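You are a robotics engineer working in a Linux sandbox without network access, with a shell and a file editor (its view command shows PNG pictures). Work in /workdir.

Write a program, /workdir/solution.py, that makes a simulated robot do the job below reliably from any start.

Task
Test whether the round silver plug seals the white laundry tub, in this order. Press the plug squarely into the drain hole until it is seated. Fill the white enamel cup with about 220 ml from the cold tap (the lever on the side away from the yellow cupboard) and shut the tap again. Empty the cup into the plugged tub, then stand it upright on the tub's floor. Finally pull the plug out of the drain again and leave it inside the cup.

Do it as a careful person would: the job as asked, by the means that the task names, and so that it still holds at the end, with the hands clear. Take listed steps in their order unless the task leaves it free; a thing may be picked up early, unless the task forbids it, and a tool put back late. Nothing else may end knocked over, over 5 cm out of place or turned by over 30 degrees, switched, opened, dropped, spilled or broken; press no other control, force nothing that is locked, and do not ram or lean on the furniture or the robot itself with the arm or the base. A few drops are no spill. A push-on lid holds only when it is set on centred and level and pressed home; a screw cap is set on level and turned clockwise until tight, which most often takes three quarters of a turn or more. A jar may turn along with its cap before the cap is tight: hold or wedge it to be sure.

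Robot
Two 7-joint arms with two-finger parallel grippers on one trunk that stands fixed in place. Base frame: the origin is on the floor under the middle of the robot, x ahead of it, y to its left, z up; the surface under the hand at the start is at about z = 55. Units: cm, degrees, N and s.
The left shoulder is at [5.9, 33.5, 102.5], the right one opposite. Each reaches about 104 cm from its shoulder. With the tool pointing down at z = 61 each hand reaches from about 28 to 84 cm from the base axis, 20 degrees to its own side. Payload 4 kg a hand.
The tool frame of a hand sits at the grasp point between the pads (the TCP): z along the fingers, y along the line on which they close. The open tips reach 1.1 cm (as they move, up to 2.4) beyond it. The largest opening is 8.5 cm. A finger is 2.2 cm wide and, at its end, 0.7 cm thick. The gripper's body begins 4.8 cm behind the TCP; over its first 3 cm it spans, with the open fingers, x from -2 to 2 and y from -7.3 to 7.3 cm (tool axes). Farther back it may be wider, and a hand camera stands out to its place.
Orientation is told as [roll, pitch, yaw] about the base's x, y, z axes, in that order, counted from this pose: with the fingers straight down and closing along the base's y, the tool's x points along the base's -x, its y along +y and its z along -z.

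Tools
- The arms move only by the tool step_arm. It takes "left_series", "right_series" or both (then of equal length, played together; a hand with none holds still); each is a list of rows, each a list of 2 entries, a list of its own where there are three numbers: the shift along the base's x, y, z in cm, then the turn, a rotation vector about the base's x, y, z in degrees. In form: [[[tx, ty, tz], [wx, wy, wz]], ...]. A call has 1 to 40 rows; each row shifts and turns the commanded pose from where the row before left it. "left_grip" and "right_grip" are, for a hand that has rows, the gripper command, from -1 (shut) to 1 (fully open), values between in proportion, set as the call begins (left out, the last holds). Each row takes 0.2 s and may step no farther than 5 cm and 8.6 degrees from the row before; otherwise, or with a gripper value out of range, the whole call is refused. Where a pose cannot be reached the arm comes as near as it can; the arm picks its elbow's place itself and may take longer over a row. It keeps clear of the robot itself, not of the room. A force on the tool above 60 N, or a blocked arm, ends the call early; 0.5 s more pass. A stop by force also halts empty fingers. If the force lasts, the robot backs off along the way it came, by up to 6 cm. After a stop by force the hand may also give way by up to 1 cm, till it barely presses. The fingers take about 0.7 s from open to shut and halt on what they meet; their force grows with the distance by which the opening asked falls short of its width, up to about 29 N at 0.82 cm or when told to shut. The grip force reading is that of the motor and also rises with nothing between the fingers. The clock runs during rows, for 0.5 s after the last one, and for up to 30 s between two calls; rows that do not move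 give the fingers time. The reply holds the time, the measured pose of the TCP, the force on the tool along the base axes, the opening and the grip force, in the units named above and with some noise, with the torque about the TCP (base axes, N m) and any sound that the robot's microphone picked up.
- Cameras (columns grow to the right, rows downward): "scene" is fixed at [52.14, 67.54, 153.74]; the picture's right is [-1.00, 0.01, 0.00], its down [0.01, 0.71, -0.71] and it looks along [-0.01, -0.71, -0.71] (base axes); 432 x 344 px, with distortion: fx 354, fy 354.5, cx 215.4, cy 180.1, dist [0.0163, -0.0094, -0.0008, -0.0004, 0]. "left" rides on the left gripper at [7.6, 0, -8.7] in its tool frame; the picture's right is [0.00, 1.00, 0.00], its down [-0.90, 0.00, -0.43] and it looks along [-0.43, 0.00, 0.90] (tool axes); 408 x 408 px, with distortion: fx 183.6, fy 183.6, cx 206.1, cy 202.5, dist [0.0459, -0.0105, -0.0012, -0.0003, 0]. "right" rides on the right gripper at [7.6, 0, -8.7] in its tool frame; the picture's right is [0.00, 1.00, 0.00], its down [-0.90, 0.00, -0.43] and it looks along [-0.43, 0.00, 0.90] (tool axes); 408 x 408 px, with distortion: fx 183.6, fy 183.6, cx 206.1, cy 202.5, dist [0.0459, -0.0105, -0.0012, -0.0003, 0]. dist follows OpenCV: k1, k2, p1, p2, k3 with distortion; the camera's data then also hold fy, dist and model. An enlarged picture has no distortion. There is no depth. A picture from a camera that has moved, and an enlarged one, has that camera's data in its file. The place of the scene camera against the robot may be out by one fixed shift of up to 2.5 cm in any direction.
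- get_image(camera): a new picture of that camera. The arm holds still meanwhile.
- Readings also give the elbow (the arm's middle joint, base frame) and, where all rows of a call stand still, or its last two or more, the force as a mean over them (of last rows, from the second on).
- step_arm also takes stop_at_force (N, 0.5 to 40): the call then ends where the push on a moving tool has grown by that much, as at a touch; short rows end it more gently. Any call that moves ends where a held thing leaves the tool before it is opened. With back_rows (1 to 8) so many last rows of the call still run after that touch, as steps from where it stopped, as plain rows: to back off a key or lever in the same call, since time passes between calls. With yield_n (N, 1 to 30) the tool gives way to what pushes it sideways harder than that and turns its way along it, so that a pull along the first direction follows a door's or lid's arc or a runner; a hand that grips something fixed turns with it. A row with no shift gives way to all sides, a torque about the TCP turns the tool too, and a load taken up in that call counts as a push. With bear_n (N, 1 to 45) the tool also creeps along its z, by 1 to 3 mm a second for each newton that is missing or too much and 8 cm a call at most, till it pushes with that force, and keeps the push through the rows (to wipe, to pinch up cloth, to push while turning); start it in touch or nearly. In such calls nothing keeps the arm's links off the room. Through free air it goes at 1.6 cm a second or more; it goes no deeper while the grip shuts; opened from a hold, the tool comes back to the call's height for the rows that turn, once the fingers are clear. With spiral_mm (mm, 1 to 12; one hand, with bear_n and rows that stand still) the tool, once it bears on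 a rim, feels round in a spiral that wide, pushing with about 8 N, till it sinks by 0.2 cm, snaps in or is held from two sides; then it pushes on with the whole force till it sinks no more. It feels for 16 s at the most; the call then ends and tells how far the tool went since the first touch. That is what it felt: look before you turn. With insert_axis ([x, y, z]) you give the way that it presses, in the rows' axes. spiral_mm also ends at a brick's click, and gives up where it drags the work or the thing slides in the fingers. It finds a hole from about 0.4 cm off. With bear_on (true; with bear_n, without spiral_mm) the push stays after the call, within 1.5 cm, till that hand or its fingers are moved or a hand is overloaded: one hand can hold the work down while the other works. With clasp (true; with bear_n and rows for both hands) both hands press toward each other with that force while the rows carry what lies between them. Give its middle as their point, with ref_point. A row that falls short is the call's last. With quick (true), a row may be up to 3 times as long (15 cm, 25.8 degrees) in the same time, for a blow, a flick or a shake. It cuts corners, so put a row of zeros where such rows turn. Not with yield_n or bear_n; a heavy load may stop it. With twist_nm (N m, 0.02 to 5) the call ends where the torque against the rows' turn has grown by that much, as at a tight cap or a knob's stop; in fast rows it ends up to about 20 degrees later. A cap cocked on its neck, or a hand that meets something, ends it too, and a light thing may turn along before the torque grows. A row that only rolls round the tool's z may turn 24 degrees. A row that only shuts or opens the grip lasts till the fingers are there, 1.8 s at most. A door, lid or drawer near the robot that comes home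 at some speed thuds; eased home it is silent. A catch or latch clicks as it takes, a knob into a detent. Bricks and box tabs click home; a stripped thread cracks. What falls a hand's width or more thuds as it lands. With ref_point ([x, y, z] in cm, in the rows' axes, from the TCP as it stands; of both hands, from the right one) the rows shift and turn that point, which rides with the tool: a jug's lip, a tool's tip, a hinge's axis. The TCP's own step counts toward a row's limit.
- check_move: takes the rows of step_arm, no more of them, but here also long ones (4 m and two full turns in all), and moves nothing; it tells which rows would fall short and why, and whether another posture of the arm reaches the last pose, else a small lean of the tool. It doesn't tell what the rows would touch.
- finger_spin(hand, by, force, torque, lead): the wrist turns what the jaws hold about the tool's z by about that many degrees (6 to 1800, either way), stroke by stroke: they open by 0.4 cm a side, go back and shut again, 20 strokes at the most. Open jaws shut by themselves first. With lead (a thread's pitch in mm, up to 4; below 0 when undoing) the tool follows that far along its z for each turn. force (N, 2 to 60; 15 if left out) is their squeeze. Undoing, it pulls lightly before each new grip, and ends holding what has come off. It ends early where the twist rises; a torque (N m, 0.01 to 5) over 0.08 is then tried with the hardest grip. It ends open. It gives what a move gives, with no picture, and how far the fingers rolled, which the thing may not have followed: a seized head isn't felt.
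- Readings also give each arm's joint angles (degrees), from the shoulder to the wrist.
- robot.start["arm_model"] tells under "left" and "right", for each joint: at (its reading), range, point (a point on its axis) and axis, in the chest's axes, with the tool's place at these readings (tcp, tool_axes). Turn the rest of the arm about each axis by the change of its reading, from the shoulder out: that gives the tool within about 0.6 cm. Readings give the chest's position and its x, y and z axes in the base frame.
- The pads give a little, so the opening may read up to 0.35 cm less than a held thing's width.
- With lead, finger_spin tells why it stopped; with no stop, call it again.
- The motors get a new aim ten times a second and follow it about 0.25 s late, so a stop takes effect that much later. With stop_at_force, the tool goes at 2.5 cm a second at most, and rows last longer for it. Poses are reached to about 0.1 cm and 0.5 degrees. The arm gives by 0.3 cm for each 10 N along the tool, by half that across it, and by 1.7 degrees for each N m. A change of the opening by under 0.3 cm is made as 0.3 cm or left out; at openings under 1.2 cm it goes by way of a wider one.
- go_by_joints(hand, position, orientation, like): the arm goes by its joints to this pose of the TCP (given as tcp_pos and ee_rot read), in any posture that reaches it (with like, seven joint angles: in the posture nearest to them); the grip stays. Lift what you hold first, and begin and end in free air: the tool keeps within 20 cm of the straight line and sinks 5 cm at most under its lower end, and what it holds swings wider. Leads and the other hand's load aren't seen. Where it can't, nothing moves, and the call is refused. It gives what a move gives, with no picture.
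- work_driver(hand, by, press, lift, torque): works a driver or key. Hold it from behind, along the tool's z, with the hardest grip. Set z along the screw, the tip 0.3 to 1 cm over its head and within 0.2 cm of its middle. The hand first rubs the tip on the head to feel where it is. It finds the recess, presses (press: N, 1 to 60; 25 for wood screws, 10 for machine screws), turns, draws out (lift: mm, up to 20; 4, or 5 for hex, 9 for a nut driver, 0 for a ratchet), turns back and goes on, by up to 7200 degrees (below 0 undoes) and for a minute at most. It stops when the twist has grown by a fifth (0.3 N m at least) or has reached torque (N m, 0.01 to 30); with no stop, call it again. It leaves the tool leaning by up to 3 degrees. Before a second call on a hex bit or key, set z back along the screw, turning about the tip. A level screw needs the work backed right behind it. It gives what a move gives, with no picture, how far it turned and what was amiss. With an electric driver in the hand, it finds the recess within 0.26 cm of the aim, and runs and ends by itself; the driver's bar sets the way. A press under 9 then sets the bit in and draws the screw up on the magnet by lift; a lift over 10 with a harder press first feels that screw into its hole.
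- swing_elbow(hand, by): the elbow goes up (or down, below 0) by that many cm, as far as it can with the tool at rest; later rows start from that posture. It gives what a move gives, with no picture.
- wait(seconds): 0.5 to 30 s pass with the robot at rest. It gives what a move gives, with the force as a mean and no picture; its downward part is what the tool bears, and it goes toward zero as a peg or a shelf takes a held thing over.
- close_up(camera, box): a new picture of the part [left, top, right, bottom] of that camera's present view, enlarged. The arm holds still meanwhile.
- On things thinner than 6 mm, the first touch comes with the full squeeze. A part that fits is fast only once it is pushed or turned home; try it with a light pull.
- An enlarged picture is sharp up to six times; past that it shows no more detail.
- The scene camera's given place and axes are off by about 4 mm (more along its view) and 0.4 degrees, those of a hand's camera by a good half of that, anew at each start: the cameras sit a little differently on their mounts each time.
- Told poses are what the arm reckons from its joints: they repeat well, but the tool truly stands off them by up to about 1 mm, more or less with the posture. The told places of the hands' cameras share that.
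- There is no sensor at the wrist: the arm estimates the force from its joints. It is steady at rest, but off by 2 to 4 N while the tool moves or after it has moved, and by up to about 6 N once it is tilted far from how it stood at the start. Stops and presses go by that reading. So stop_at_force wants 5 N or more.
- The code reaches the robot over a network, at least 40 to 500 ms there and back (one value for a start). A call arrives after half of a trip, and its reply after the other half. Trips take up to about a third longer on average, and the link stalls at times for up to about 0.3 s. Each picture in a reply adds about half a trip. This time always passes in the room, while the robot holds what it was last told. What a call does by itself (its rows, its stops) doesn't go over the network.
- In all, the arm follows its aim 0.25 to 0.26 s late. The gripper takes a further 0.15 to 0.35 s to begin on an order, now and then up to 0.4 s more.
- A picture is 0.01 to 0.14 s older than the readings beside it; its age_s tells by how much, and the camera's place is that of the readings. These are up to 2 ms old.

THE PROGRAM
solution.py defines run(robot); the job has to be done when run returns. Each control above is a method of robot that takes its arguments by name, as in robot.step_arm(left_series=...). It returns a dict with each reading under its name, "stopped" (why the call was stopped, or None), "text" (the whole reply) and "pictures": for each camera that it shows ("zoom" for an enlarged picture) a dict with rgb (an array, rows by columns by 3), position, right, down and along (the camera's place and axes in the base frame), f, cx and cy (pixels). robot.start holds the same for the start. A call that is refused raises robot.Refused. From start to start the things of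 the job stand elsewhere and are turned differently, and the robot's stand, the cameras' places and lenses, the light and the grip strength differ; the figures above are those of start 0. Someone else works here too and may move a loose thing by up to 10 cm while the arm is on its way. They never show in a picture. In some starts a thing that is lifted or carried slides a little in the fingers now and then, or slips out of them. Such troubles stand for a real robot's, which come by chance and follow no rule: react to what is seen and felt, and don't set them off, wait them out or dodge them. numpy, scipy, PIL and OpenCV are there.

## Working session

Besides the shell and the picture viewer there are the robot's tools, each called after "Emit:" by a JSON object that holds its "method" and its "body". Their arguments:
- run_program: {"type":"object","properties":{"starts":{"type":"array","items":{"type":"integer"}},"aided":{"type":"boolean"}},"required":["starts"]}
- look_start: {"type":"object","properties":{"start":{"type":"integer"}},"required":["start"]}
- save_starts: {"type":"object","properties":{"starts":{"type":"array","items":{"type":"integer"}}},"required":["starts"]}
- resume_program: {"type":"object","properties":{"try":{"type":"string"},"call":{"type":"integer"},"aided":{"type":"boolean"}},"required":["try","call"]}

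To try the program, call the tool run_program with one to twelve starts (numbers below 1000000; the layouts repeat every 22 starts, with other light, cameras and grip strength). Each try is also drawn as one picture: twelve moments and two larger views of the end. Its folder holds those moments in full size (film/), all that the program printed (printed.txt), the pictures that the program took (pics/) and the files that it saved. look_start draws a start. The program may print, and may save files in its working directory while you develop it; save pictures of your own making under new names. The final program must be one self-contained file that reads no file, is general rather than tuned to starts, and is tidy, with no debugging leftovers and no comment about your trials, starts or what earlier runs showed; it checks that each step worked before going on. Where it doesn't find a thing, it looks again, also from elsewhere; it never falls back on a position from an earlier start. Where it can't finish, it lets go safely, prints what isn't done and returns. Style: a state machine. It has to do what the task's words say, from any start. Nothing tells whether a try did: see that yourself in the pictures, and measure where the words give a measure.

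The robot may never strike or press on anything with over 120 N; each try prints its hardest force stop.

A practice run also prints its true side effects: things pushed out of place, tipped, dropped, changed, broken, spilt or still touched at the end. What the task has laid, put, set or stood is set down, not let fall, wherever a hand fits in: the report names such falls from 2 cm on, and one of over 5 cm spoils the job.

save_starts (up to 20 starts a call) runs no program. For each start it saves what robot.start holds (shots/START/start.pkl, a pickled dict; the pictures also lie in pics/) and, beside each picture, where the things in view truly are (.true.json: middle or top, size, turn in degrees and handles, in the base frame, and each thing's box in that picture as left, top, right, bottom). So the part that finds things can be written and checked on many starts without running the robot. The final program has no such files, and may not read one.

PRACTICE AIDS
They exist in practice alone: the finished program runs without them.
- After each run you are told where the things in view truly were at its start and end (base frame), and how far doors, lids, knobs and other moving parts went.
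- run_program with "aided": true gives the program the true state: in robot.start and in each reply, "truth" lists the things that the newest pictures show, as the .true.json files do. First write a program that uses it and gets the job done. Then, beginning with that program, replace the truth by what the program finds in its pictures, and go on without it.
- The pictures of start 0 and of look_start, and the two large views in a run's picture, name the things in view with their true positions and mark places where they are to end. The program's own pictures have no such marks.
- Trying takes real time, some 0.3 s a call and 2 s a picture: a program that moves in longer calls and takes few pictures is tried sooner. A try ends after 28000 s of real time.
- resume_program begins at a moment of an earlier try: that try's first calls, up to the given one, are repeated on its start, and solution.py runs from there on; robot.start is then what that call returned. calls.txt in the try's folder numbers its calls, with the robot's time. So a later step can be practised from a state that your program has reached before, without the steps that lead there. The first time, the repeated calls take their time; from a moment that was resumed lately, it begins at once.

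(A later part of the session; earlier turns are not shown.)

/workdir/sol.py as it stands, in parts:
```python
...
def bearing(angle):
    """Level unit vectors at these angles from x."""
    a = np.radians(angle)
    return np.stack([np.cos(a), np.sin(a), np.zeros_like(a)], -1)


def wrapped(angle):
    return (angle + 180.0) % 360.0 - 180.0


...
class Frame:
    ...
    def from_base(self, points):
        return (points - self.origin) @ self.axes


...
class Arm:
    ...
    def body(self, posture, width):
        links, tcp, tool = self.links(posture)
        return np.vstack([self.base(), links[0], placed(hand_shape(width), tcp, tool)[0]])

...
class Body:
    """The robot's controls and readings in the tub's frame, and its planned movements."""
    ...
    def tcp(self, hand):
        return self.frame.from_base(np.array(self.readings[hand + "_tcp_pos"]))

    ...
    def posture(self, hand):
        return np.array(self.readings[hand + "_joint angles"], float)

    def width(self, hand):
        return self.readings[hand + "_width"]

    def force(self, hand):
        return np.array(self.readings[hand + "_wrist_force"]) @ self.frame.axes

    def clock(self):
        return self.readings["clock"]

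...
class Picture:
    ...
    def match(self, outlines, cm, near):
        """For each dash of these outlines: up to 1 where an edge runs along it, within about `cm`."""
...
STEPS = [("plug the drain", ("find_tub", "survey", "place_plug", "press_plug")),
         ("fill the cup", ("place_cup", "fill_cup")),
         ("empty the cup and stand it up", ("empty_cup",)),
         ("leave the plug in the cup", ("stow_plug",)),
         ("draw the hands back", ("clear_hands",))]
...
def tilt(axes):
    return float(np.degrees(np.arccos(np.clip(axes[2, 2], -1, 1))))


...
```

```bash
    def centre_over(self, goal):
        """Shifts the held thing level till it hangs over the goal; gives the gap under it."""
        foot, axes = self.hold.place(self.body)
        self.carry(shifted(self.hold.trail[-1], level(goal - foot)), cm=1.0)
        return foot[2] - self.hold.thing.radius * np.sin(np.radians(tilt(axes))) - goal[2]

    def lower(self, depth):
        """Lowers the held thing till it touches, by `depth` at most; gives how far it went."""
        body, hand = self.body, self.hold.hand
        top = body.tcp(hand)[2]
        body.nudge(hand, -depth * UP, cm=0.3, stop_at_force=6)
        return top - body.tcp(hand)[2]

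    def let_go(self, opening=None):
        hold, self.hold = self.hold, None
        self.body.grip(hold.hand, opening or hold.opening)

    def set_down(self, goal, keys):
        """Stands the held thing on the goal, lets go and leaves through these keys, the first being
        where the hand was expected to be. Gives where the thing is seen then, or None."""
        hand, thing = self.hold.hand, self.hold.thing
        gap = self.centre_over(goal)
        if self.lower(gap + 1.5) < gap - 1.5:
            raise Setback(f"something is in the way under the {thing.name}")
        self.let_go()
        self.body.nudge(hand, 0.4 * UP)
        self.body.follow(hand, shifted(keys, self.body.tcp(hand) - keys[0, :3]), cm=1.2)
        self.reaching = None
        return self.see(hand, PLUG if thing is PLUG else CUP, goal)

    def move_plug(self, goals, leans):
        body = self.body
        hand, keys = body.engage(plug_options(self.rng, self.plug, goals, leans), self.cup_balls(), self.plug_balls())
        goal = landing(self.plug, keys[1], keys[7])
        keys[1:4, :3] += self.plug_aim(hand)
        self.take_plug(hand, keys[1])
        self.carry(keys[2:4], cm=0.7)
        self.carry(keys[4:7])
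        self.plug_height = goal[2]
        picture = self.see_held()
        drain = spot(picture, FLANGE, DRAIN, 0.6) if apart(goal, DRAIN) < 0.5 else None
        self.plug = self.set_down(goal if drain is None else drain, keys[7:])

    def move_cup(self, goals, dislike=0):
        options = carry_options(self.rng, self.cup, self.handle, goals, dislike)
        hand, keys = self.body.engage(options, self.plug_balls(), self.cup_balls())
        goal = landing(self.cup, keys[2], keys[6])
        keys[1:4, :3] += self.cup_aim(hand)
        self.take_cup(hand, keys[1:3])
        self.carry(keys[3:6], cm=1.2)
        self.see_held()
        self.handle += keys[6, 3] - keys[2, 3]
        self.cup = self.set_down(goal, keys[6:])

    def standing_room(self):
        shoulders = [arm.points[1] for arm in self.body.arms.values()]
        return standing_room(self.rng, min(shoulders, key=lambda shoulder: apart(shoulder, DRAIN)))

    def plug_offset(self, hand):
        """How far the plug lies off the middle of the drain, both seen in one picture."""
        picture = self.close_look(hand, FLANGE, DRAIN)
        self.plug, drain = spot(picture, PLUG, DRAIN), spot(picture, FLANGE, DRAIN, 1.0)
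        return np.inf if self.plug is None else apart(self.plug, DRAIN if drain is None else drain)

    # ---- the tap

    def swing_lever(self, hand, angle):
        """Turns the gripped lever about its pivot, toward the front where the angle is positive."""
        count = int(abs(angle) / 2.5) + 1
        rotvec = np.array([0, -angle / count, 0])
        path = [turn(rotvec * k) @ (self.body.tcp(hand) - LEVER_PIVOT) for k in range(count + 1)]
        self.body.step(hand, np.diff(path, axis=0), np.tile(rotvec, (count, 1)))

    def grip_lever(self, hand):
        """Shuts the fingers on the lever and moves over till it lies midway between them."""
        body = self.body
        body.grip(hand, 0)
        for _ in range(3):
            push = body.force(hand) @ body.axes(hand)[:, 1]
            if abs(push) < 8:
                break
            body.nudge(hand, body.axes(hand)[:, 1] * (0.015 * push + np.sign(push) * max(body.width(hand) - 1.5, 0) / 2))
        if not 1.0 < body.width(hand) < 2.0:
            raise Setback("the fingers missed the cold lever")

    def gauge(self, watcher):
        """The ml in the cup, which has to stand under the spout."""
        picture = self.body.picture(watcher, around(self.cup, 6.0, CUP_HEIGHT))
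        self.cup = spot(picture, CUP, self.cup, 1.5)
        if self.cup is None or apart(self.cup, FILL_SPOT) > 1.7:
            self.cup = None
            raise Setback("the cup is not under the spout", "place_cup")
        return water_volume(picture, self.cup)

    def draw_water(self, hand, watcher, volume):
        """Runs a thin stream till the cup is nearly full enough, and shuts the tap."""
        body = self.body
        opened, since, pause, rate = LEVER_ANGLE, body.clock(), 7.0 if volume < 100 else 2.0, 3.0
        try:
            self.swing_lever(hand, opened)
            while volume + 2.2 * rate < WANTED_ML:
                body.wait(pause)
                before, volume = volume, self.gauge(watcher)
                span, since = body.clock() - since, body.clock()
                rate += ((volume - before) / span - rate) * min(span / 6, 1)
                change = 0.7 if rate < 1.5 else -0.7 if rate > 5.5 else 0
                if opened + change > 13:
                    raise Setback("no water arrives in the cup")
                if change:
                    opened += change
                    self.swing_lever(hand, change)
                pause = np.clip((WANTED_ML - volume) / max(rate, 3) * 0.6 - 1.5, 0.5, 8)
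        finally:
            self.swing_lever(hand, -opened)
            body.bear(hand, [1, 0, 0], 16)

    def settled_volume(self, hand, watcher):
        """The ml in the cup once its level stands still."""
        for _ in range(3):
            volume = self.gauge(watcher)
            self.body.wait(4)
            if self.gauge(watcher) < volume + 4:
                return volume
            self.body.bear(hand, [1, 0, 0], 22)
        raise Setback("the tap keeps running")

    # ---- the states

    def find_tub(self):
        body = self.body
        pictures = [Picture(data, Frame()) for data in self.overview.values()]
        place, quality = tub_in(pictures, np.array([58.0, 0.0, 0.0]), (33, 60, 120), 3)
        if quality > 0.4:
            body.set_frame(Frame(*place))
            return "survey"
        body.set_frame(Frame())
        for hand, side in zip(HANDS, (1, -1)):
            body.step(hand, np.tile([-0.2, -0.1 * side, 0.2], (10, 1)), np.tile([0, 0, -3 * side], (10, 1)), stop_at_force=GUARD)
        self.overview = {camera: body.call("get_image", camera=camera)["pictures"][camera] for camera in ("scene", *HANDS)}
        raise Setback("the tub is not to be seen")

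    def survey(self):
        """Fixes the tub's frame by a look from above."""
        body = self.body
        hand = self.take_view(FLOOR_AREA[0], *FLOOR_AREA[2])
        pictures = [body.picture(hand, points) for points in (TUB_OUTLINE[:, 0], around(FLOOR_AREA[0], 32, 0))]
        pictures += [Picture(self.overview[camera], body.frame) for camera in HANDS]
        place, quality = tub_in(pictures, np.zeros(3), (2.5, 2.5, 5), 0.5)
        drain = self.see(hand, FLANGE, level(place) + FLOOR * UP)
        if quality < 0.5:
            raise Setback("the tub does not look as expected")
        origin = body.frame.to_base(place if drain is None else drain)
        body.set_frame(Frame(origin[0], origin[1], body.frame.angle + place[2]))
        return "place_plug"

    def place_plug(self):
        self.locate()
        if apart(self.plug, DRAIN) < 0.8:
            return "press_plug"
        if apart(self.cup, DRAIN) < 8.9 or apart(self.cup + 6 * bearing(self.handle), DRAIN) < 6.2:
            self.move_cup(*self.standing_room())
            return "place_plug"
        try:
            self.move_plug(DRAIN, (0, 52))
        except NoWay:
            if self.plug[2] > RIM:
                self.move_plug(scatter(self.rng, [25, 14, DECK], [27, 20, DECK]) * [1, np.sign(self.plug[1]), 1], (30, 85))
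            else:
                self.move_cup(*self.standing_room())
        return "place_plug"

    def press_plug(self):
        body = self.body
        self.locate()
        hand, keys = body.engage(press_options(self.rng, self.plug), self.cup_balls(), self.plug_balls())
        believed = self.plug
        if self.plug_offset(hand) > 0.5:
            if self.plug is not None and apart(self.plug, DRAIN) < 0.8:
                self.move_plug(DRAIN, (0, 30))
            return "place_plug"
        keys[1, :3] += self.plug - believed
        self.reaching, self.plug = hand, None
        body.follow(hand, shifted(keys[1], 1.2 * UP), cm=0.5, stop_at_force=GUARD)
        touched = body.nudge(hand, -2.2 * UP, cm=0.3, stop_at_force=6)
        if not touched or abs(body.tcp(hand)[2] - keys[1, 2]) > 0.6:
            raise Setback("the knob of the plug was not felt at its height", "place_plug")
        pressed = body.bear(hand, -UP, 35, yield_n=5)
        body.nudge(hand, 3 * UP)
        body.follow(hand, keys[0])
        self.reaching = None
        if self.plug_offset(hand) > 0.6 or pressed < 28:
            raise Setback("the plug is not seated", "place_plug")
        return "place_cup"

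    def place_cup(self):
        self.locate()
        if apart(self.cup, FILL_SPOT) < 1.0:
            return "fill_cup"
        self.move_cup(FILL_SPOT)
        return "place_cup"

    def fill_cup(self):
        body = self.body
        self.locate()
        if apart(self.cup, FILL_SPOT) > 1.7:
            return "place_cup"
        hand, keys = body.engage(lever_options(self.rng), self.things(), water=True)
        arm = body.arms[hand]
        gripping = arm.reach(body.posture(hand)[None], keys[1, :3], attitude(keys[1]), 10)[0]
        needed = np.vstack([arm.body(posture, LEVER_OPENING) for posture in (body.posture(hand), gripping)])
        options = view_options(self.rng, self.cup + CUP_HEIGHT * UP, Room(body.frame, [needed]), (22, 45), (30, 44), 4.5)
        watcher = body.engage(options, self.things(), busy=(hand, needed), water=True)[0]
        volume = self.gauge(watcher)
        try:
            body.follow(hand, keys[1], cm=0.5, stop_at_force=GUARD)
            self.grip_lever(hand)
            while volume < WANTED_ML - 15:
                self.draw_water(hand, watcher, volume)
                volume = self.settled_volume(hand, watcher)
        finally:
            body.grip(hand, LEVER_OPENING)
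            body.follow(hand, keys[0], cm=1.0)
        print(f"The cup holds about {volume:.0f} ml.")
        return "empty_cup"

    def empty_cup(self):
        body = self.body
        self.locate()
        options = pour_options(self.rng, self.cup, self.handle, *self.standing_room())
        hand, keys = body.engage(options, self.plug_balls(), self.cup_balls())
        goal = landing(self.cup, keys[2], keys[8])
        keys[1:4, :3] += self.cup_aim(hand)
        self.take_cup(hand, keys[1:3])
        self.carry(keys[3:5], cm=1.0, degrees=4.0)
        self.carry(keys[5], degrees=3.0)
        body.wait(2)
        self.see_held()
        tipped = tilt(self.hold.place(body)[1])
        self.carry(keys[6:8])
        self.see_held()
        self.handle += keys[8, 3] - keys[2, 3]
        self.cup = self.set_down(goal, keys[8:])
        if tipped < 96:
            raise Setback("the cup was not tipped far enough to run empty")
        return "stow_plug"

    def stow_plug(self):
        body = self.body
        self.locate()
        if apart(self.plug, self.cup) < 1.2:
            return "clear_hands"
        try:
            hand, keys = body.engage(stow_options(self.rng, self.plug, self.cup), self.cup_balls(), self.plug_balls())
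        except NoWay:
            self.move_cup(*self.standing_room())
            return "stow_plug"
        keys[1:3, :3] += self.plug_aim(hand)
        self.take_plug(hand, keys[1])
        self.carry(keys[2:4], cm=1.2)
        self.cup = spot(self.see_held(), CUP, self.cup)
        if self.cup is None:
            raise Setback("the cup is not where it was")
        gap = self.centre_over(self.cup + CUP_BOTTOM * UP)
        if self.lower(gap + 0.5) < gap - 3.5:
            raise Setback("the plug does not go down into the cup")
        self.let_go(3.0)
        body.nudge(hand, 12 * UP)
        self.reaching = None
        picture = self.close_look(hand, CUP, self.cup)
        self.cup = spot(picture, CUP, self.cup)
        self.plug = None if self.cup is None else spot(picture, PLUG, self.cup + 0.35 * UP, 0.8)
        return "stow_plug"

    def clear_hands(self):
        for hand in HANDS:
            self.body.park(hand, self.things())
        return "done"

    def recover(self):
        """Puts back what a hand still holds, and takes that hand out from among the things."""
        body, hold = self.body, self.hold
        try:
            if hold and body.width(hold.hand) > 0.4 and len(hold.trail) > 1:
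                body.follow(hold.hand, hold.trail[:0:-1], cm=1.2)
                self.lower(hold.trail[1][2] - hold.trail[0][2] + 1)
        finally:
            if hold:
                self.let_go()
            hand, self.reaching = self.reaching, None
            if hand:
                body.withdraw(hand)


def run(robot):
    job, state, visits, setbacks = Job(robot), "find_tub", Counter(), Counter()
    while state != "done" and setbacks[state] < ATTEMPTS and visits[state] < 3 * ATTEMPTS:
        visits[state] += 1
        try:
            state = getattr(job, state)()
        except Setback as setback:
            print(f"Setback in {state}: {setback}.")
            setbacks[state] += 1
            state = setback.state or state
            with suppress(Setback):
                job.recover()
    if state == "done":
        print("Done: the plug lies in the cup, which stands upright in the tub.")
        return
    if state != "find_tub":
        with suppress(Setback):
            job.clear_hands()
    first = next(number for number, (_, states) in enumerate(STEPS) if state in states)
    print("Not done: " + "; ".join(step for step, _ in STEPS[first:]) + ".")
E
python3 - <<'E'
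s=open('/workdir/src/a_head.py').read()
s=s.replace("import cv2\n","from collections import Counter\nfrom contextlib import suppress\n\nimport cv2\n")
open('/workdir/src/a_head.py','w').write(s)
E
python3 build.py; python3 -c "import sol"; cat runs/019_start21/printed.txt | head -40; ls runs/019_start21/pics | head
```

```text
STATE survey 0.0
STATE place_plug 0.0
   #4 t8 l [  0.76  20.58 120.63] F [-0.5  0.6  0.4] w 1.48   
  engage left #6 cpu 0.8 key [ -7.63   2.87 100.11 -40.33   6.18 121.95] q [  -3.   21.   -7.   90.    8.   66. -114.]
  engage left #8 cpu 0.2 key [   5.52   10.75  107.48   11.23   40.36 -179.67] q [   8.   18.    0.   93.   38.   86. -118.]
  located plug [24.2 17.4 86. ] cup [-1.15  8.49 55.  ] -166.0
   #10 t21 l [  5.48  10.74 107.52] F [-0.1  1.9  3.9] w 3.81   
  engage left #15 cpu 3.8 key [ 24.07  17.65  89.78 -62.99  10.11 180.  ] q [-100.   32.  -78.   99.   35.   66.  -12.]
  plug [24.2 17.4 86. ] 0 16
   #17 t34 l [24.01 17.62 89.71] F [0.8 0.4 2.3] w 3.81   
   #18 t36 l [24.02 17.63 89.74] F [1.3 0.5 2.5] w 2.07   
   #19 t37 l [24.11 17.63 90.71] F [0.1 1.3 0.6] w 2.07   
   #20 t40 l [21.54 22.6  92.17] F [0.6 0.5 1.4] w 2.07   
   #21 t43 l [10.19  9.26 92.17] F [1.5 1.3 1.1] w 2.07   
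   #22 t46 l [ 5.1   7.44 75.04] F [0.2 0.5 2. ] w 2.07   
   #23 t48 l [-0.15  0.14 64.71] F [1.1 0.8 2.2] w 2.04   
  held [-0.2  0.2 59.3] [-0.03 -0.13 60.97] 26
   #25 t50 l [ 0.1   0.01 61.79] F [0.5 0.5 1.1] w 2.04   
   #26 t51 l [ 0.09  0.1  60.31] F [0.9 0.5 2.1] w 2.04   
   #27 t52 l [ 0.09  0.03 59.89] F [-0.3  0.8  3.6] w 2.01 {'stop_at_force': 6} stopped in row 3 (left hand): the force on the tool changed by as much as w 
   #28 t54 l [ 0.08  0.15 59.9 ] F [0.6 0.4 3.4] w 3.76   
   #29 t55 l [ 0.07  0.08 61.4 ] F [1.  0.5 0.6] w 3.76   
   #30 t56 l [-0.22  2.03 69.63] F [0.6 0.2 0.6] w 3.76   
  plug [-0.2  0.9 55. ] 0 31
STATE place_plug 56.4
  located plug [-0.2  0.9 55. ] cup [-1.15  8.49 55.  ] -166.0
place_plug: no free way was found
STATE place_plug 56.4
  located plug [-0.2  0.9 55. ] cup [-1.15  8.49 55.  ] -166.0
place_plug: no free way was found
STATE place_plug 56.4
  located plug [-0.2  0.9 55. ] cup [-1.15  8.49 55.  ] -166.0
place_plug: no free way was found
STATE place_plug 56.4
  located plug [-0.2  0.9 55. ] cup [-1.15  8.49 55.  ] -166.0
place_plug: no free way was found
STATE place_plug 56.4
  located plug [-0.2  0.9 55. ] cup [-1.15  8.49 55.  ] -166.0
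place_plug: no free way was found
STATE place_plug 56.4
000_left.json
000_left.png
000_right.json
000_right.png
000_scene.json
000_scene.png
009_zoom.json
009_zoom.png
011_zoom.json
011_zoom.png
```

```bash
cd /workdir; cat > dev.py <<'E'
import sys,pickle,time; sys.path.insert(0,'/workdir')
import numpy as np, re
import sol
from sol import *
np.set_printoptions(precision=2,suppress=True,linewidth=200)
N=[0]; TRUTH={}; BODY=[None]; LOG=open('log.txt','w')
def log(*a): print(*a,file=LOG,flush=True)
def note(reply):
    for t in reply.get('truth',[]): TRUTH[t['name']]=dict(t,n=N[0])
_call=Body.call
def call(self,control,**a):
    BODY[0]=self
    if not N[0]: note(self.robot.start)
    r=_call(self,control,**a); N[0]+=1; note(r)
    if control not in('close_up','get_image'):
        e=[l for l in r['text'].split('\n') if not re.match(r'(left|right)_[a-z_ ]+: |chest|clock|(left|right) joints allow|.* times; it has',l)]
        h=a.get('hand') or ('left' if 'left_series' in a else 'right' if 'right_series' in a else None)
        if h and control=='step_arm': log('   #%d t%.0f %s'%(N[0],r['clock'],h[0]),self.tcp(h),'F',self.force(h).round(1),'w',self.width(h),{k:v for k,v in a.items() if 'series' not in k and 'grip' not in k and 'axis' not in k} or '',(r['stopped'] or '')[:90],[x[:150] for x in e if x!=r['stopped']] or '')
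        elif e or r['stopped']: log('   #%d'%N[0],control,r['stopped'],e)
    return r
Body.call=call
_engage=Body.engage
def engage(self,options,*a,**k):
    t=time.process_time()
    try: hand,keys=_engage(self,options,*a,**k)
    except NoWay: log('  NOWAY',sys._getframe(1).f_code.co_name); raise
    log('  engage',sys._getframe(1).f_code.co_name,hand,'#%d cpu %.1f'%(N[0],time.process_time()-t),'key',keys[min(1,len(keys)-1)],'q',self.posture(hand).round()); return hand,keys
Body.engage=engage
def true(name):
    fr=BODY[0].frame; key={'plug':'plug','cup':'mixing cup','drain':'laundry tub plug hole'}[name]; t=TRUTH.get(key)
    if not t: return None
    if name=='drain': return fr.from_base(np.array(t['top'])),0,0,t['n']
    p=fr.from_base(np.array(t['centre'])); hd=t['yaw']-fr.angle
    if t['tilt']<8:
        if name=='cup': p=p-1.6*bearing(hd)
        p[2]=t['foot_top_z'][0]
    return p,hd,t['tilt'],t['n']
def keep(kind,pic,**k):
    b=BODY[0]
    pickle.dump(dict(kind=kind,data=pic.data,frame=(b.frame.origin[0],b.frame.origin[1],b.frame.angle),truth=dict(TRUTH),n=N[0],**k),open('%03d_%s.pkl'%(N[0],kind),'wb'))
_standing=sol.standing
def standing(picture,thing,guess,reach):
    r=_standing(picture,thing,guess,reach); t=true(thing.name); wide=max(reach)>4
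    keep(('seek' if wide else 'spot')+thing.name,picture,guess=guess,reach=reach)
    log('  %s %s #%d'%('SEEK' if wide else 'spot',thing.name,N[0]),r[0][0],'q %.2f'%r[0][1],'OK' if r[0][1]>thing.least else 'no',*(('err',r[0][0]-t[0],'tilt',t[2],'' if t[3]==N[0] else 'old') if t else ()))
    return r
sol.standing=standing
_held=sol.held_in
def held_in(picture,thing,foot,axes,tcp,tool):
    f,a,q=_held(picture,thing,foot,axes,tcp,tool); t=true(thing.name)
    keep('held'+thing.name,picture,foot=foot,axes=axes,tcp=tcp,tool=tool)
    log('  held %s #%d'%(thing.name,N[0]),f,'slid',f-foot,'tilt %.0f (was %.0f) q %.2f'%(tilt(a),tilt(axes),q),*(('err',f-t[0],'true tilt',t[2]) if t else ()))
    return f,a,q
sol.held_in=held_in
_handle=sol.handle_in
def handle_in(picture,foot):
    h,m=_handle(picture,foot); t=true('cup'); keep('handle',picture,foot=foot)
    log('  handle %.0f margin %.2f'%(h,m),'err %.0f'%wrapped(h-t[1]) if t else ''); return h,m
sol.handle_in=handle_in
_water=sol.water_volume
def water_volume(picture,foot):
    v=_water(picture,foot); log('  water %.0f t %.1f'%(v,BODY[0].clock()),'taps',[TRUTH[k]['now'] for k in('cold tap','hot tap','tap spout') if k in TRUTH]); return v
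sol.water_volume=water_volume
_tub=sol.tub_in
def tub_in(pictures,*a):
    r=_tub(pictures,*a); log('  tub',r[0],'%.2f'%r[1]); return r
sol.tub_in=tub_in
_set=Body.set_frame
def set_frame(self,frame):
    _set(self,frame); BODY[0]=self
    if not N[0]: note(self.robot.start)
    h=TRUTH.get('laundry tub plug hole')
    if h and frame.origin.any(): log('  frame err',frame.from_base(np.array(h['top']))[:2],'%.2f'%wrapped(frame.angle-h['yaw']-90))
Body.set_frame=set_frame
def wrap(name):
    f=getattr(Job,name)
    def g(self,*a):
        log('STATE',name,'t%.0f #%d'%(self.body.clock(),N[0]))
        try: return f(self,*a)
        except Setback as e: log('SETBACK',name,e,'#%d'%N[0]); raise
    setattr(Job,name,g)
for _,states in STEPS:
    for n in states: wrap(n)
wrap('recover')
E
cat > aided.py <<'E'
import sys; sys.path.insert(0,'/workdir')
from dev import run
E
cp aided.py solution.py
```

```text
(no output)
```

Emit:
{"method": "run_program", "body": {"starts": [0,2,4,5,7,8,9,10,13,16,20,21], "aided": true}}

```text
start 0: the program ran to its end; ended at 457 s after 174 calls; force stops 0; side effects: none; picture: runs/020_start0/film.png
truly, at the start (base frame, cm): plug middle [77.6, 10.1, 87.3], turned -138.0 degrees; laundry tub plug hole top [51.3, 0.0, 55.0], turned -90.0 degrees; mixing cup middle [58.4, -11.0, 59.0], turned -158.0 degrees; laundry tub middle [54.4, 0.0, 43.0], turned -90.0 degrees; laundry tub inside top [48.3, 0.0, 55.0], turned -90.0 degrees; tap spout middle [70.7, 0.0, 113.0], turned to 0.0 degrees (shut 0.0, open 60.0); hot tap middle [78.5, 6.4, 93.1], turned to 0.0 degrees (shut 0.0, open 85.0); cold tap middle [78.5, -6.4, 93.1], turned to -0.0 degrees (shut 0.0, open 85.0)
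truly, at the end (base frame, cm): plug middle [45.0, -8.6, 56.7], turned -163.0 degrees; laundry tub plug hole top [51.3, 0.0, 55.0], turned -90.0 degrees; mixing cup middle [44.0, -9.8, 59.0], turned -122.0 degrees; laundry tub middle [54.4, 0.0, 43.0], turned -90.0 degrees; laundry tub inside top [48.3, 0.0, 55.0], turned -90.0 degrees
truly, parts that move: tap spout turns from 0 (shut) to 60 (open) degrees: 0 at the start, 0 to 0 on the way, 0 at the end; hot tap turns from 0 (shut) to 85 (open) degrees: 0 at the start, 0 to 0 on the way, 0 at the end; cold tap turns from 0 (shut) to 85 (open) degrees: -0 at the start, -0 to 7.7 on the way, 0 at the end
The cup holds about 220 ml.
Setback in empty_cup: the left hand did not get through: stopped in row 9 (left hand): the held thing left the tool; the commanded pose is now the measured one.
Setback in stow_plug: the right hand did not get through: stopped in row 9 (right hand): the held thing left the tool; the commanded pose is now the measured one.
Done: the plug lies in the cup, which stands upright in the tub.

start 2: the program ran to its end; ended at 415 s after 177 calls; force stops 0; side effects: none; picture: runs/020_start2/film.png
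truly, at the start (base frame, cm): plug middle [70.1, 35.1, 87.3], turned -165.0 degrees; laundry tub plug hole top [64.6, 0.9, 55.0], turned -45.0 degrees; mixing cup middle [63.5, 9.5, 59.0], turned 30.0 degrees; laundry tub middle [66.8, 3.1, 43.0], turned -45.0 degrees; laundry tub inside top [62.4, -1.2, 55.0], turned -45.0 degrees
truly, at the end (base frame, cm): plug middle [62.2, 12.6, 56.7], turned 109.0 degrees; laundry tub plug hole top [64.6, 0.9, 55.0], turned -45.0 degrees; mixing cup middle [61.5, 11.3, 59.0], turned -116.0 degrees; laundry tub middle [66.8, 3.1, 43.0], turned -45.0 degrees; laundry tub inside top [62.4, -1.2, 55.0], turned -45.0 degrees
truly, parts that move: tap spout turns from 0 (shut) to 60 (open) degrees: 0 at the start, 0 to 0 on the way, 0 at the end; hot tap turns from 0 (shut) to 85 (open) degrees: 0 at the start, 0 to 0 on the way, 0 at the end; cold tap turns from 0 (shut) to 85 (open) degrees: -0 at the start, -0 to 8.4 on the way, 0.1 at the end
The cup holds about 217 ml.
Done: the plug lies in the cup, which stands upright in the tub.

start 4: the program ran to its end; ended at 368 s after 145 calls; force stops 0; side effects: none; picture: runs/020_start4/film.png
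truly, at the start (base frame, cm): plug middle [70.7, 23.3, 87.3], turned 75.0 degrees; laundry tub plug hole top [64.6, -6.2, 55.0], turned -45.0 degrees; mixing cup middle [74.1, -14.2, 59.0], turned -84.0 degrees; laundry tub middle [66.8, -3.9, 43.0], turned -45.0 degrees; laundry tub inside top [62.4, -8.3, 55.0], turned -45.0 degrees; tap spout middle [78.3, 7.6, 113.0], turned to 0.0 degrees (shut 0.0, open 60.0)
truly, at the end (base frame, cm): plug middle [57.5, 3.3, 56.7], turned 82.0 degrees; laundry tub plug hole top [64.6, -6.2, 55.0], turned -45.0 degrees; mixing cup middle [58.7, 3.5, 59.0], turned 12.0 degrees; laundry tub middle [66.8, -3.9, 43.0], turned -45.0 degrees; laundry tub inside top [62.4, -8.3, 55.0], turned -45.0 degrees
truly, parts that move: tap spout turns from 0 (shut) to 60 (open) degrees: 0 at the start, 0 to 0 on the way, 0 at the end; cold tap turns from 0 (shut) to 85 (open) degrees: -0 at the start, -0 to 8.7 on the way, 0 at the end; hot tap turns from 0 (shut) to 85 (open) degrees: 0 at the start, 0 to 0 on the way, 0 at the end
The cup holds about 222 ml.
Done: the plug lies in the cup, which stands upright in the tub.

start 5: the program ran to its end; ended at 521 s after 219 calls; force stops 0; side effects: none; picture: runs/020_start5/film.png
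truly, at the start (base frame, cm): plug middle [80.4, 16.3, 87.3], turned 75.0 degrees; laundry tub plug hole top [51.3, 0.0, 55.0], turned -90.0 degrees; mixing cup middle [33.4, -17.9, 59.0], turned 81.0 degrees; laundry tub middle [54.4, 0.0, 43.0], turned -90.0 degrees; laundry tub inside top [48.3, 0.0, 55.0], turned -90.0 degrees; tap spout middle [70.7, 0.0, 113.0], turned to 0.0 degrees (shut 0.0, open 60.0)
truly, at the end (base frame, cm): plug middle [42.6, 13.7, 56.7], turned 145.0 degrees; laundry tub plug hole top [51.3, 0.0, 55.0], turned -90.0 degrees; mixing cup middle [43.4, 15.0, 59.0], turned 60.0 degrees; laundry tub middle [54.4, 0.0, 43.0], turned -90.0 degrees; laundry tub inside top [48.3, 0.0, 55.0], turned -90.0 degrees
truly, parts that move: tap spout turns from 0 (shut) to 60 (open) degrees: 0 at the start, 0 to 0 on the way, 0 at the end; cold tap turns from 0 (shut) to 85 (open) degrees: -0 at the start, -0 to 7.9 on the way, 0 at the end; hot tap turns from 0 (shut) to 85 (open) degrees: 0 at the start, 0 to 0 on the way, 0 at the end
The cup holds about 222 ml.
Setback in stow_plug: the fingers missed the plug.
Done: the plug lies in the cup, which stands upright in the tub.

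start 7: the program ran to its end; ended at 447 s after 183 calls; force stops 0; side effects: none; picture: runs/020_start7/film.png
truly, at the start (base frame, cm): plug middle [80.5, 26.3, 87.3], turned 21.0 degrees; laundry tub plug hole top [68.1, -2.6, 55.0], turned -45.0 degrees; mixing cup middle [71.1, -23.9, 59.0], turned -162.0 degrees; laundry tub middle [70.3, -0.4, 43.0], turned -45.0 degrees; laundry tub inside top [66.0, -4.7, 55.0], turned -45.0 degrees
truly, at the end (base frame, cm): plug middle [66.8, -14.4, 56.7], turned 6.0 degrees; laundry tub plug hole top [68.1, -2.6, 55.0], turned -45.0 degrees; mixing cup middle [66.6, -16.0, 59.0], turned -100.0 degrees; laundry tub middle [70.3, -0.4, 43.0], turned -45.0 degrees; laundry tub inside top [66.0, -4.7, 55.0], turned -45.0 degrees
truly, parts that move: tap spout turns from 0 (shut) to 60 (open) degrees: 0 at the start, 0 to 0 on the way, -0 at the end; cold tap turns from 0 (shut) to 85 (open) degrees: -0 at the start, -0 to 9.3 on the way, 0.1 at the end; hot tap turns from 0 (shut) to 85 (open) degrees: 0 at the start, 0 to 0 on the way, 0 at the end
The cup holds about 217 ml.
Setback in stow_plug: the plug does not go down into the cup.
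Done: the plug lies in the cup, which stands upright in the tub.

start 8: the program ran to its end; ended at 460 s after 198 calls; force stops 0; side effects: none; picture: runs/020_start8/film.png
truly, at the start (base frame, cm): plug middle [73.5, 22.8, 87.3], turned -33.0 degrees; laundry tub plug hole top [64.6, -6.2, 55.0], turned -45.0 degrees; mixing cup middle [64.6, -16.8, 59.0], turned 39.0 degrees; laundry tub middle [66.8, -3.9, 43.0], turned -45.0 degrees; laundry tub inside top [62.4, -8.3, 55.0], turned -45.0 degrees
truly, at the end (base frame, cm): plug middle [55.2, -1.4, 56.7], turned -44.0 degrees; laundry tub plug hole top [64.6, -6.2, 55.0], turned -45.0 degrees; mixing cup middle [54.4, -0.1, 59.0], turned 116.0 degrees; laundry tub middle [66.8, -3.9, 43.0], turned -45.0 degrees; laundry tub inside top [62.4, -8.3, 55.0], turned -45.0 degrees
truly, parts that move: tap spout turns from 0 (shut) to 60 (open) degrees: 0 at the start, 0 to 0 on the way, 0 at the end; cold tap turns from 0 (shut) to 85 (open) degrees: -0 at the start, -0 to 7.7 on the way, 0.1 at the end; hot tap turns from 0 (shut) to 85 (open) degrees: 0 at the start, 0 to 0 on the way, 0 at the end
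Setback in press_plug: the knob of the plug was not felt at its height.
The cup holds about 220 ml.
Done: the plug lies in the cup, which stands upright in the tub.

start 9: the program ran to its end; ended at 395 s after 178 calls; force stops 0; side effects: none; picture: runs/020_start9/film.png
truly, at the start (base frame, cm): plug middle [72.4, 20.1, 87.3], turned 125.0 degrees; laundry tub plug hole top [64.6, -6.2, 55.0], turned -45.0 degrees; mixing cup middle [73.3, -5.0, 59.0], turned -93.0 degrees; laundry tub middle [66.8, -3.9, 43.0], turned -45.0 degrees; laundry tub inside top [62.4, -8.3, 55.0], turned -45.0 degrees; tap spout middle [78.3, 7.6, 113.0], turned to 0.0 degrees (shut 0.0, open 60.0)
truly, at the end (base frame, cm): plug middle [57.1, -16.5, 56.7], turned 115.0 degrees; laundry tub plug hole top [64.6, -6.2, 55.0], turned -45.0 degrees; mixing cup middle [56.8, -17.9, 59.0], turned -104.0 degrees; laundry tub middle [66.8, -3.9, 43.0], turned -45.0 degrees; laundry tub inside top [62.4, -8.3, 55.0], turned -45.0 degrees
truly, parts that move: tap spout turns from 0 (shut) to 60 (open) degrees: 0 at the start, 0 to 0 on the way, 0 at the end; hot tap turns from 0 (shut) to 85 (open) degrees: 0 at the start, 0 to 0 on the way, 0 at the end; cold tap turns from 0 (shut) to 85 (open) degrees: -0 at the start, -0 to 7.7 on the way, 0 at the end
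Setback in place_plug: the left hand did not get through: stopped in row 6 (left hand): the held thing left the tool; the commanded pose is now the measured one.
The cup holds about 215 ml.
Done: the plug lies in the cup, which stands upright in the tub.

start 10: the program ran to its end; ended at 426 s after 164 calls; force stops 0; side effects: none; picture: runs/020_start10/film.png
truly, at the start (base frame, cm): plug middle [78.0, 21.0, 87.3], turned -47.0 degrees; laundry tub plug hole top [71.6, -6.2, 55.0], turned -45.0 degrees; mixing cup middle [66.3, -28.2, 59.0], turned 74.0 degrees; laundry tub middle [73.9, -3.9, 43.0], turned -45.0 degrees; laundry tub inside top [69.5, -8.3, 55.0], turned -45.0 degrees
truly, at the end (base frame, cm): plug middle [58.4, -3.7, 56.7], turned -12.0 degrees; laundry tub plug hole top [71.6, -6.2, 55.0], turned -45.0 degrees; mixing cup middle [57.2, -4.7, 59.0], turned -139.0 degrees; laundry tub middle [73.9, -3.9, 43.0], turned -45.0 degrees; laundry tub inside top [69.5, -8.3, 55.0], turned -45.0 degrees
truly, parts that move: tap spout turns from 0 (shut) to 60 (open) degrees: 0 at the start, 0 to 0 on the way, 0 at the end; hot tap turns from 0 (shut) to 85 (open) degrees: 0 at the start, 0 to 0 on the way, 0 at the end; cold tap turns from 0 (shut) to 85 (open) degrees: -0 at the start, -0 to 7.5 on the way, 0.1 at the end
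Setback in place_plug: the fingers missed the plug.
The cup holds about 225 ml.
Done: the plug lies in the cup, which stands upright in the tub.

start 13: the program ran to its end; ended at 407 s after 175 calls; force stops 0; side effects: none; picture: runs/020_start13/film.png
truly, at the start (base frame, cm): plug middle [87.1, 6.9, 87.3], turned 130.0 degrees; laundry tub plug hole top [61.3, 0.0, 55.0], turned -90.0 degrees; mixing cup middle [63.2, -9.9, 59.0], turned -77.0 degrees; laundry tub middle [64.4, 0.0, 43.0], turned -90.0 degrees; laundry tub inside top [58.3, 0.0, 55.0], turned -90.0 degrees
truly, at the end (base frame, cm): plug middle [60.9, 11.3, 56.7], turned 108.0 degrees; laundry tub plug hole top [61.3, 0.0, 55.0], turned -90.0 degrees; mixing cup middle [62.6, 11.7, 59.0], turned 9.0 degrees; laundry tub middle [64.4, 0.0, 43.0], turned -90.0 degrees; laundry tub inside top [58.3, 0.0, 55.0], turned -90.0 degrees
truly, parts that move: tap spout turns from 0 (shut) to 60 (open) degrees: 0 at the start, 0 to 0 on the way, 0 at the end; hot tap turns from 0 (shut) to 85 (open) degrees: 0 at the start, 0 to 0 on the way, 0 at the end; cold tap turns from 0 (shut) to 85 (open) degrees: -0 at the start, -0 to 8.7 on the way, 0 at the end
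Setback in place_plug: the fingers missed the cup.
The cup holds about 220 ml.
Done: the plug lies in the cup, which stands upright in the tub.

start 16: the program ran to its end; ended at 389 s after 170 calls; force stops 0; side effects: none; picture: runs/020_start16/film.png
truly, at the start (base frame, cm): plug middle [77.0, 14.4, 87.3], turned -135.0 degrees; laundry tub plug hole top [64.6, -6.2, 55.0], turned -45.0 degrees; mixing cup middle [69.4, -26.7, 59.0], turned 82.0 degrees; laundry tub middle [66.8, -3.9, 43.0], turned -45.0 degrees; laundry tub inside top [62.4, -8.3, 55.0], turned -45.0 degrees
truly, at the end (base frame, cm): plug middle [52.6, -3.5, 56.7], turned -151.0 degrees; laundry tub plug hole top [64.6, -6.2, 55.0], turned -45.0 degrees; mixing cup middle [51.3, -2.6, 59.0], turned 143.0 degrees; laundry tub middle [66.8, -3.9, 43.0], turned -45.0 degrees; laundry tub inside top [62.4, -8.3, 55.0], turned -45.0 degrees
truly, parts that move: tap spout turns from 0 (shut) to 60 (open) degrees: 0 at the start, 0 to 0 on the way, 0 at the end; hot tap turns from 0 (shut) to 85 (open) degrees: 0 at the start, 0 to 0 on the way, 0 at the end; cold tap turns from 0 (shut) to 85 (open) degrees: -0 at the start, -0 to 8.2 on the way, 0 at the end
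The cup holds about 222 ml.
Done: the plug lies in the cup, which stands upright in the tub.

start 20: the program ran to its end; ended at 32 s after 16 calls; force stops 0; side effects: none; picture: runs/020_start20/film.png
truly, at the start (base frame, cm): plug middle [84.9, 2.3, 87.3], turned -66.0 degrees; laundry tub plug hole top [56.3, -5.0, 55.0], turned -90.0 degrees; mixing cup middle [52.4, -16.2, 59.0], turned 146.0 degrees; laundry tub middle [59.5, -5.0, 43.0], turned -90.0 degrees; laundry tub inside top [53.3, -5.0, 55.0], turned -90.0 degrees; tap spout middle [75.7, -5.0, 113.0], turned to 0.0 degrees (shut 0.0, open 60.0)
truly, at the end (base frame, cm): plug middle [84.9, 2.3, 87.3], turned -66.0 degrees; laundry tub plug hole top [56.3, -5.0, 55.0], turned -90.0 degrees; mixing cup middle [52.4, -16.2, 59.0], turned 146.0 degrees; laundry tub middle [59.5, -5.0, 43.0], turned -90.0 degrees; laundry tub inside top [53.3, -5.0, 55.0], turned -90.0 degrees
truly, parts that move: tap spout turns from 0 (shut) to 60 (open) degrees: 0 at the start, 0 to 0 on the way, 0 at the end; hot tap turns from 0 (shut) to 85 (open) degrees: 0 at the start, 0 to 0 on the way, 0 at the end; cold tap turns from 0 (shut) to 85 (open) degrees: -0 at the start, -0 to -0 on the way, -0 at the end
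Setback in place_plug: no free way was found.
Setback in place_plug: no free way was found.
Setback in place_plug: no free way was found.
Setback in place_plug: no free way was found.
Setback in place_plug: no free way was found.
Setback in place_plug: no free way was found.
Setback in place_plug: no free way was found.
Not done: plug the drain; fill the cup; empty the cup and stand it up; leave the plug in the cup; draw the hands back.

start 21: the program ran to its end; ended at 398 s after 166 calls; force stops 0; side effects: none; picture: runs/020_start21/film.png
truly, at the start (base frame, cm): plug middle [37.6, 65.5, 87.3], turned -99.0 degrees; laundry tub plug hole top [55.0, 41.3, 55.0], turned 0.0 degrees; mixing cup middle [46.9, 38.6, 59.0], turned -76.0 degrees; laundry tub middle [55.0, 44.4, 43.0], turned 0.0 degrees; laundry tub inside top [55.0, 38.3, 55.0], turned 0.0 degrees; tap spout middle [55.0, 60.7, 113.0], turned to 0.0 degrees (shut 0.0, open 60.0); hot tap middle [48.7, 68.5, 93.1], turned to 0.0 degrees (shut 0.0, open 85.0)
truly, at the end (base frame, cm): plug middle [65.4, 43.9, 56.7], turned -124.0 degrees; laundry tub plug hole top [55.0, 41.3, 55.0], turned 0.0 degrees; mixing cup middle [66.0, 42.5, 59.0], turned -59.0 degrees; laundry tub middle [55.0, 44.4, 43.0], turned 0.0 degrees; laundry tub inside top [55.0, 38.3, 55.0], turned 0.0 degrees; tap spout middle [55.0, 60.7, 113.0], turned to 0.0 degrees (shut 0.0, open 60.0)
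truly, parts that move: tap spout turns from 0 (shut) to 60 (open) degrees: 0 at the start, 0 to 0 on the way, 0 at the end; hot tap turns from 0 (shut) to 85 (open) degrees: 0 at the start, 0 to 0 on the way, 0 at the end; cold tap turns from 0 (shut) to 85 (open) degrees: -0 at the start, -0 to 9.4 on the way, 0.5 at the end
Setback in fill_cup: no free way was found.
Setback in fill_cup: no free way was found.
Setback in fill_cup: no free way was found.
The cup holds about 220 ml.
Done: the plug lies in the cup, which stands upright in the tub.
```

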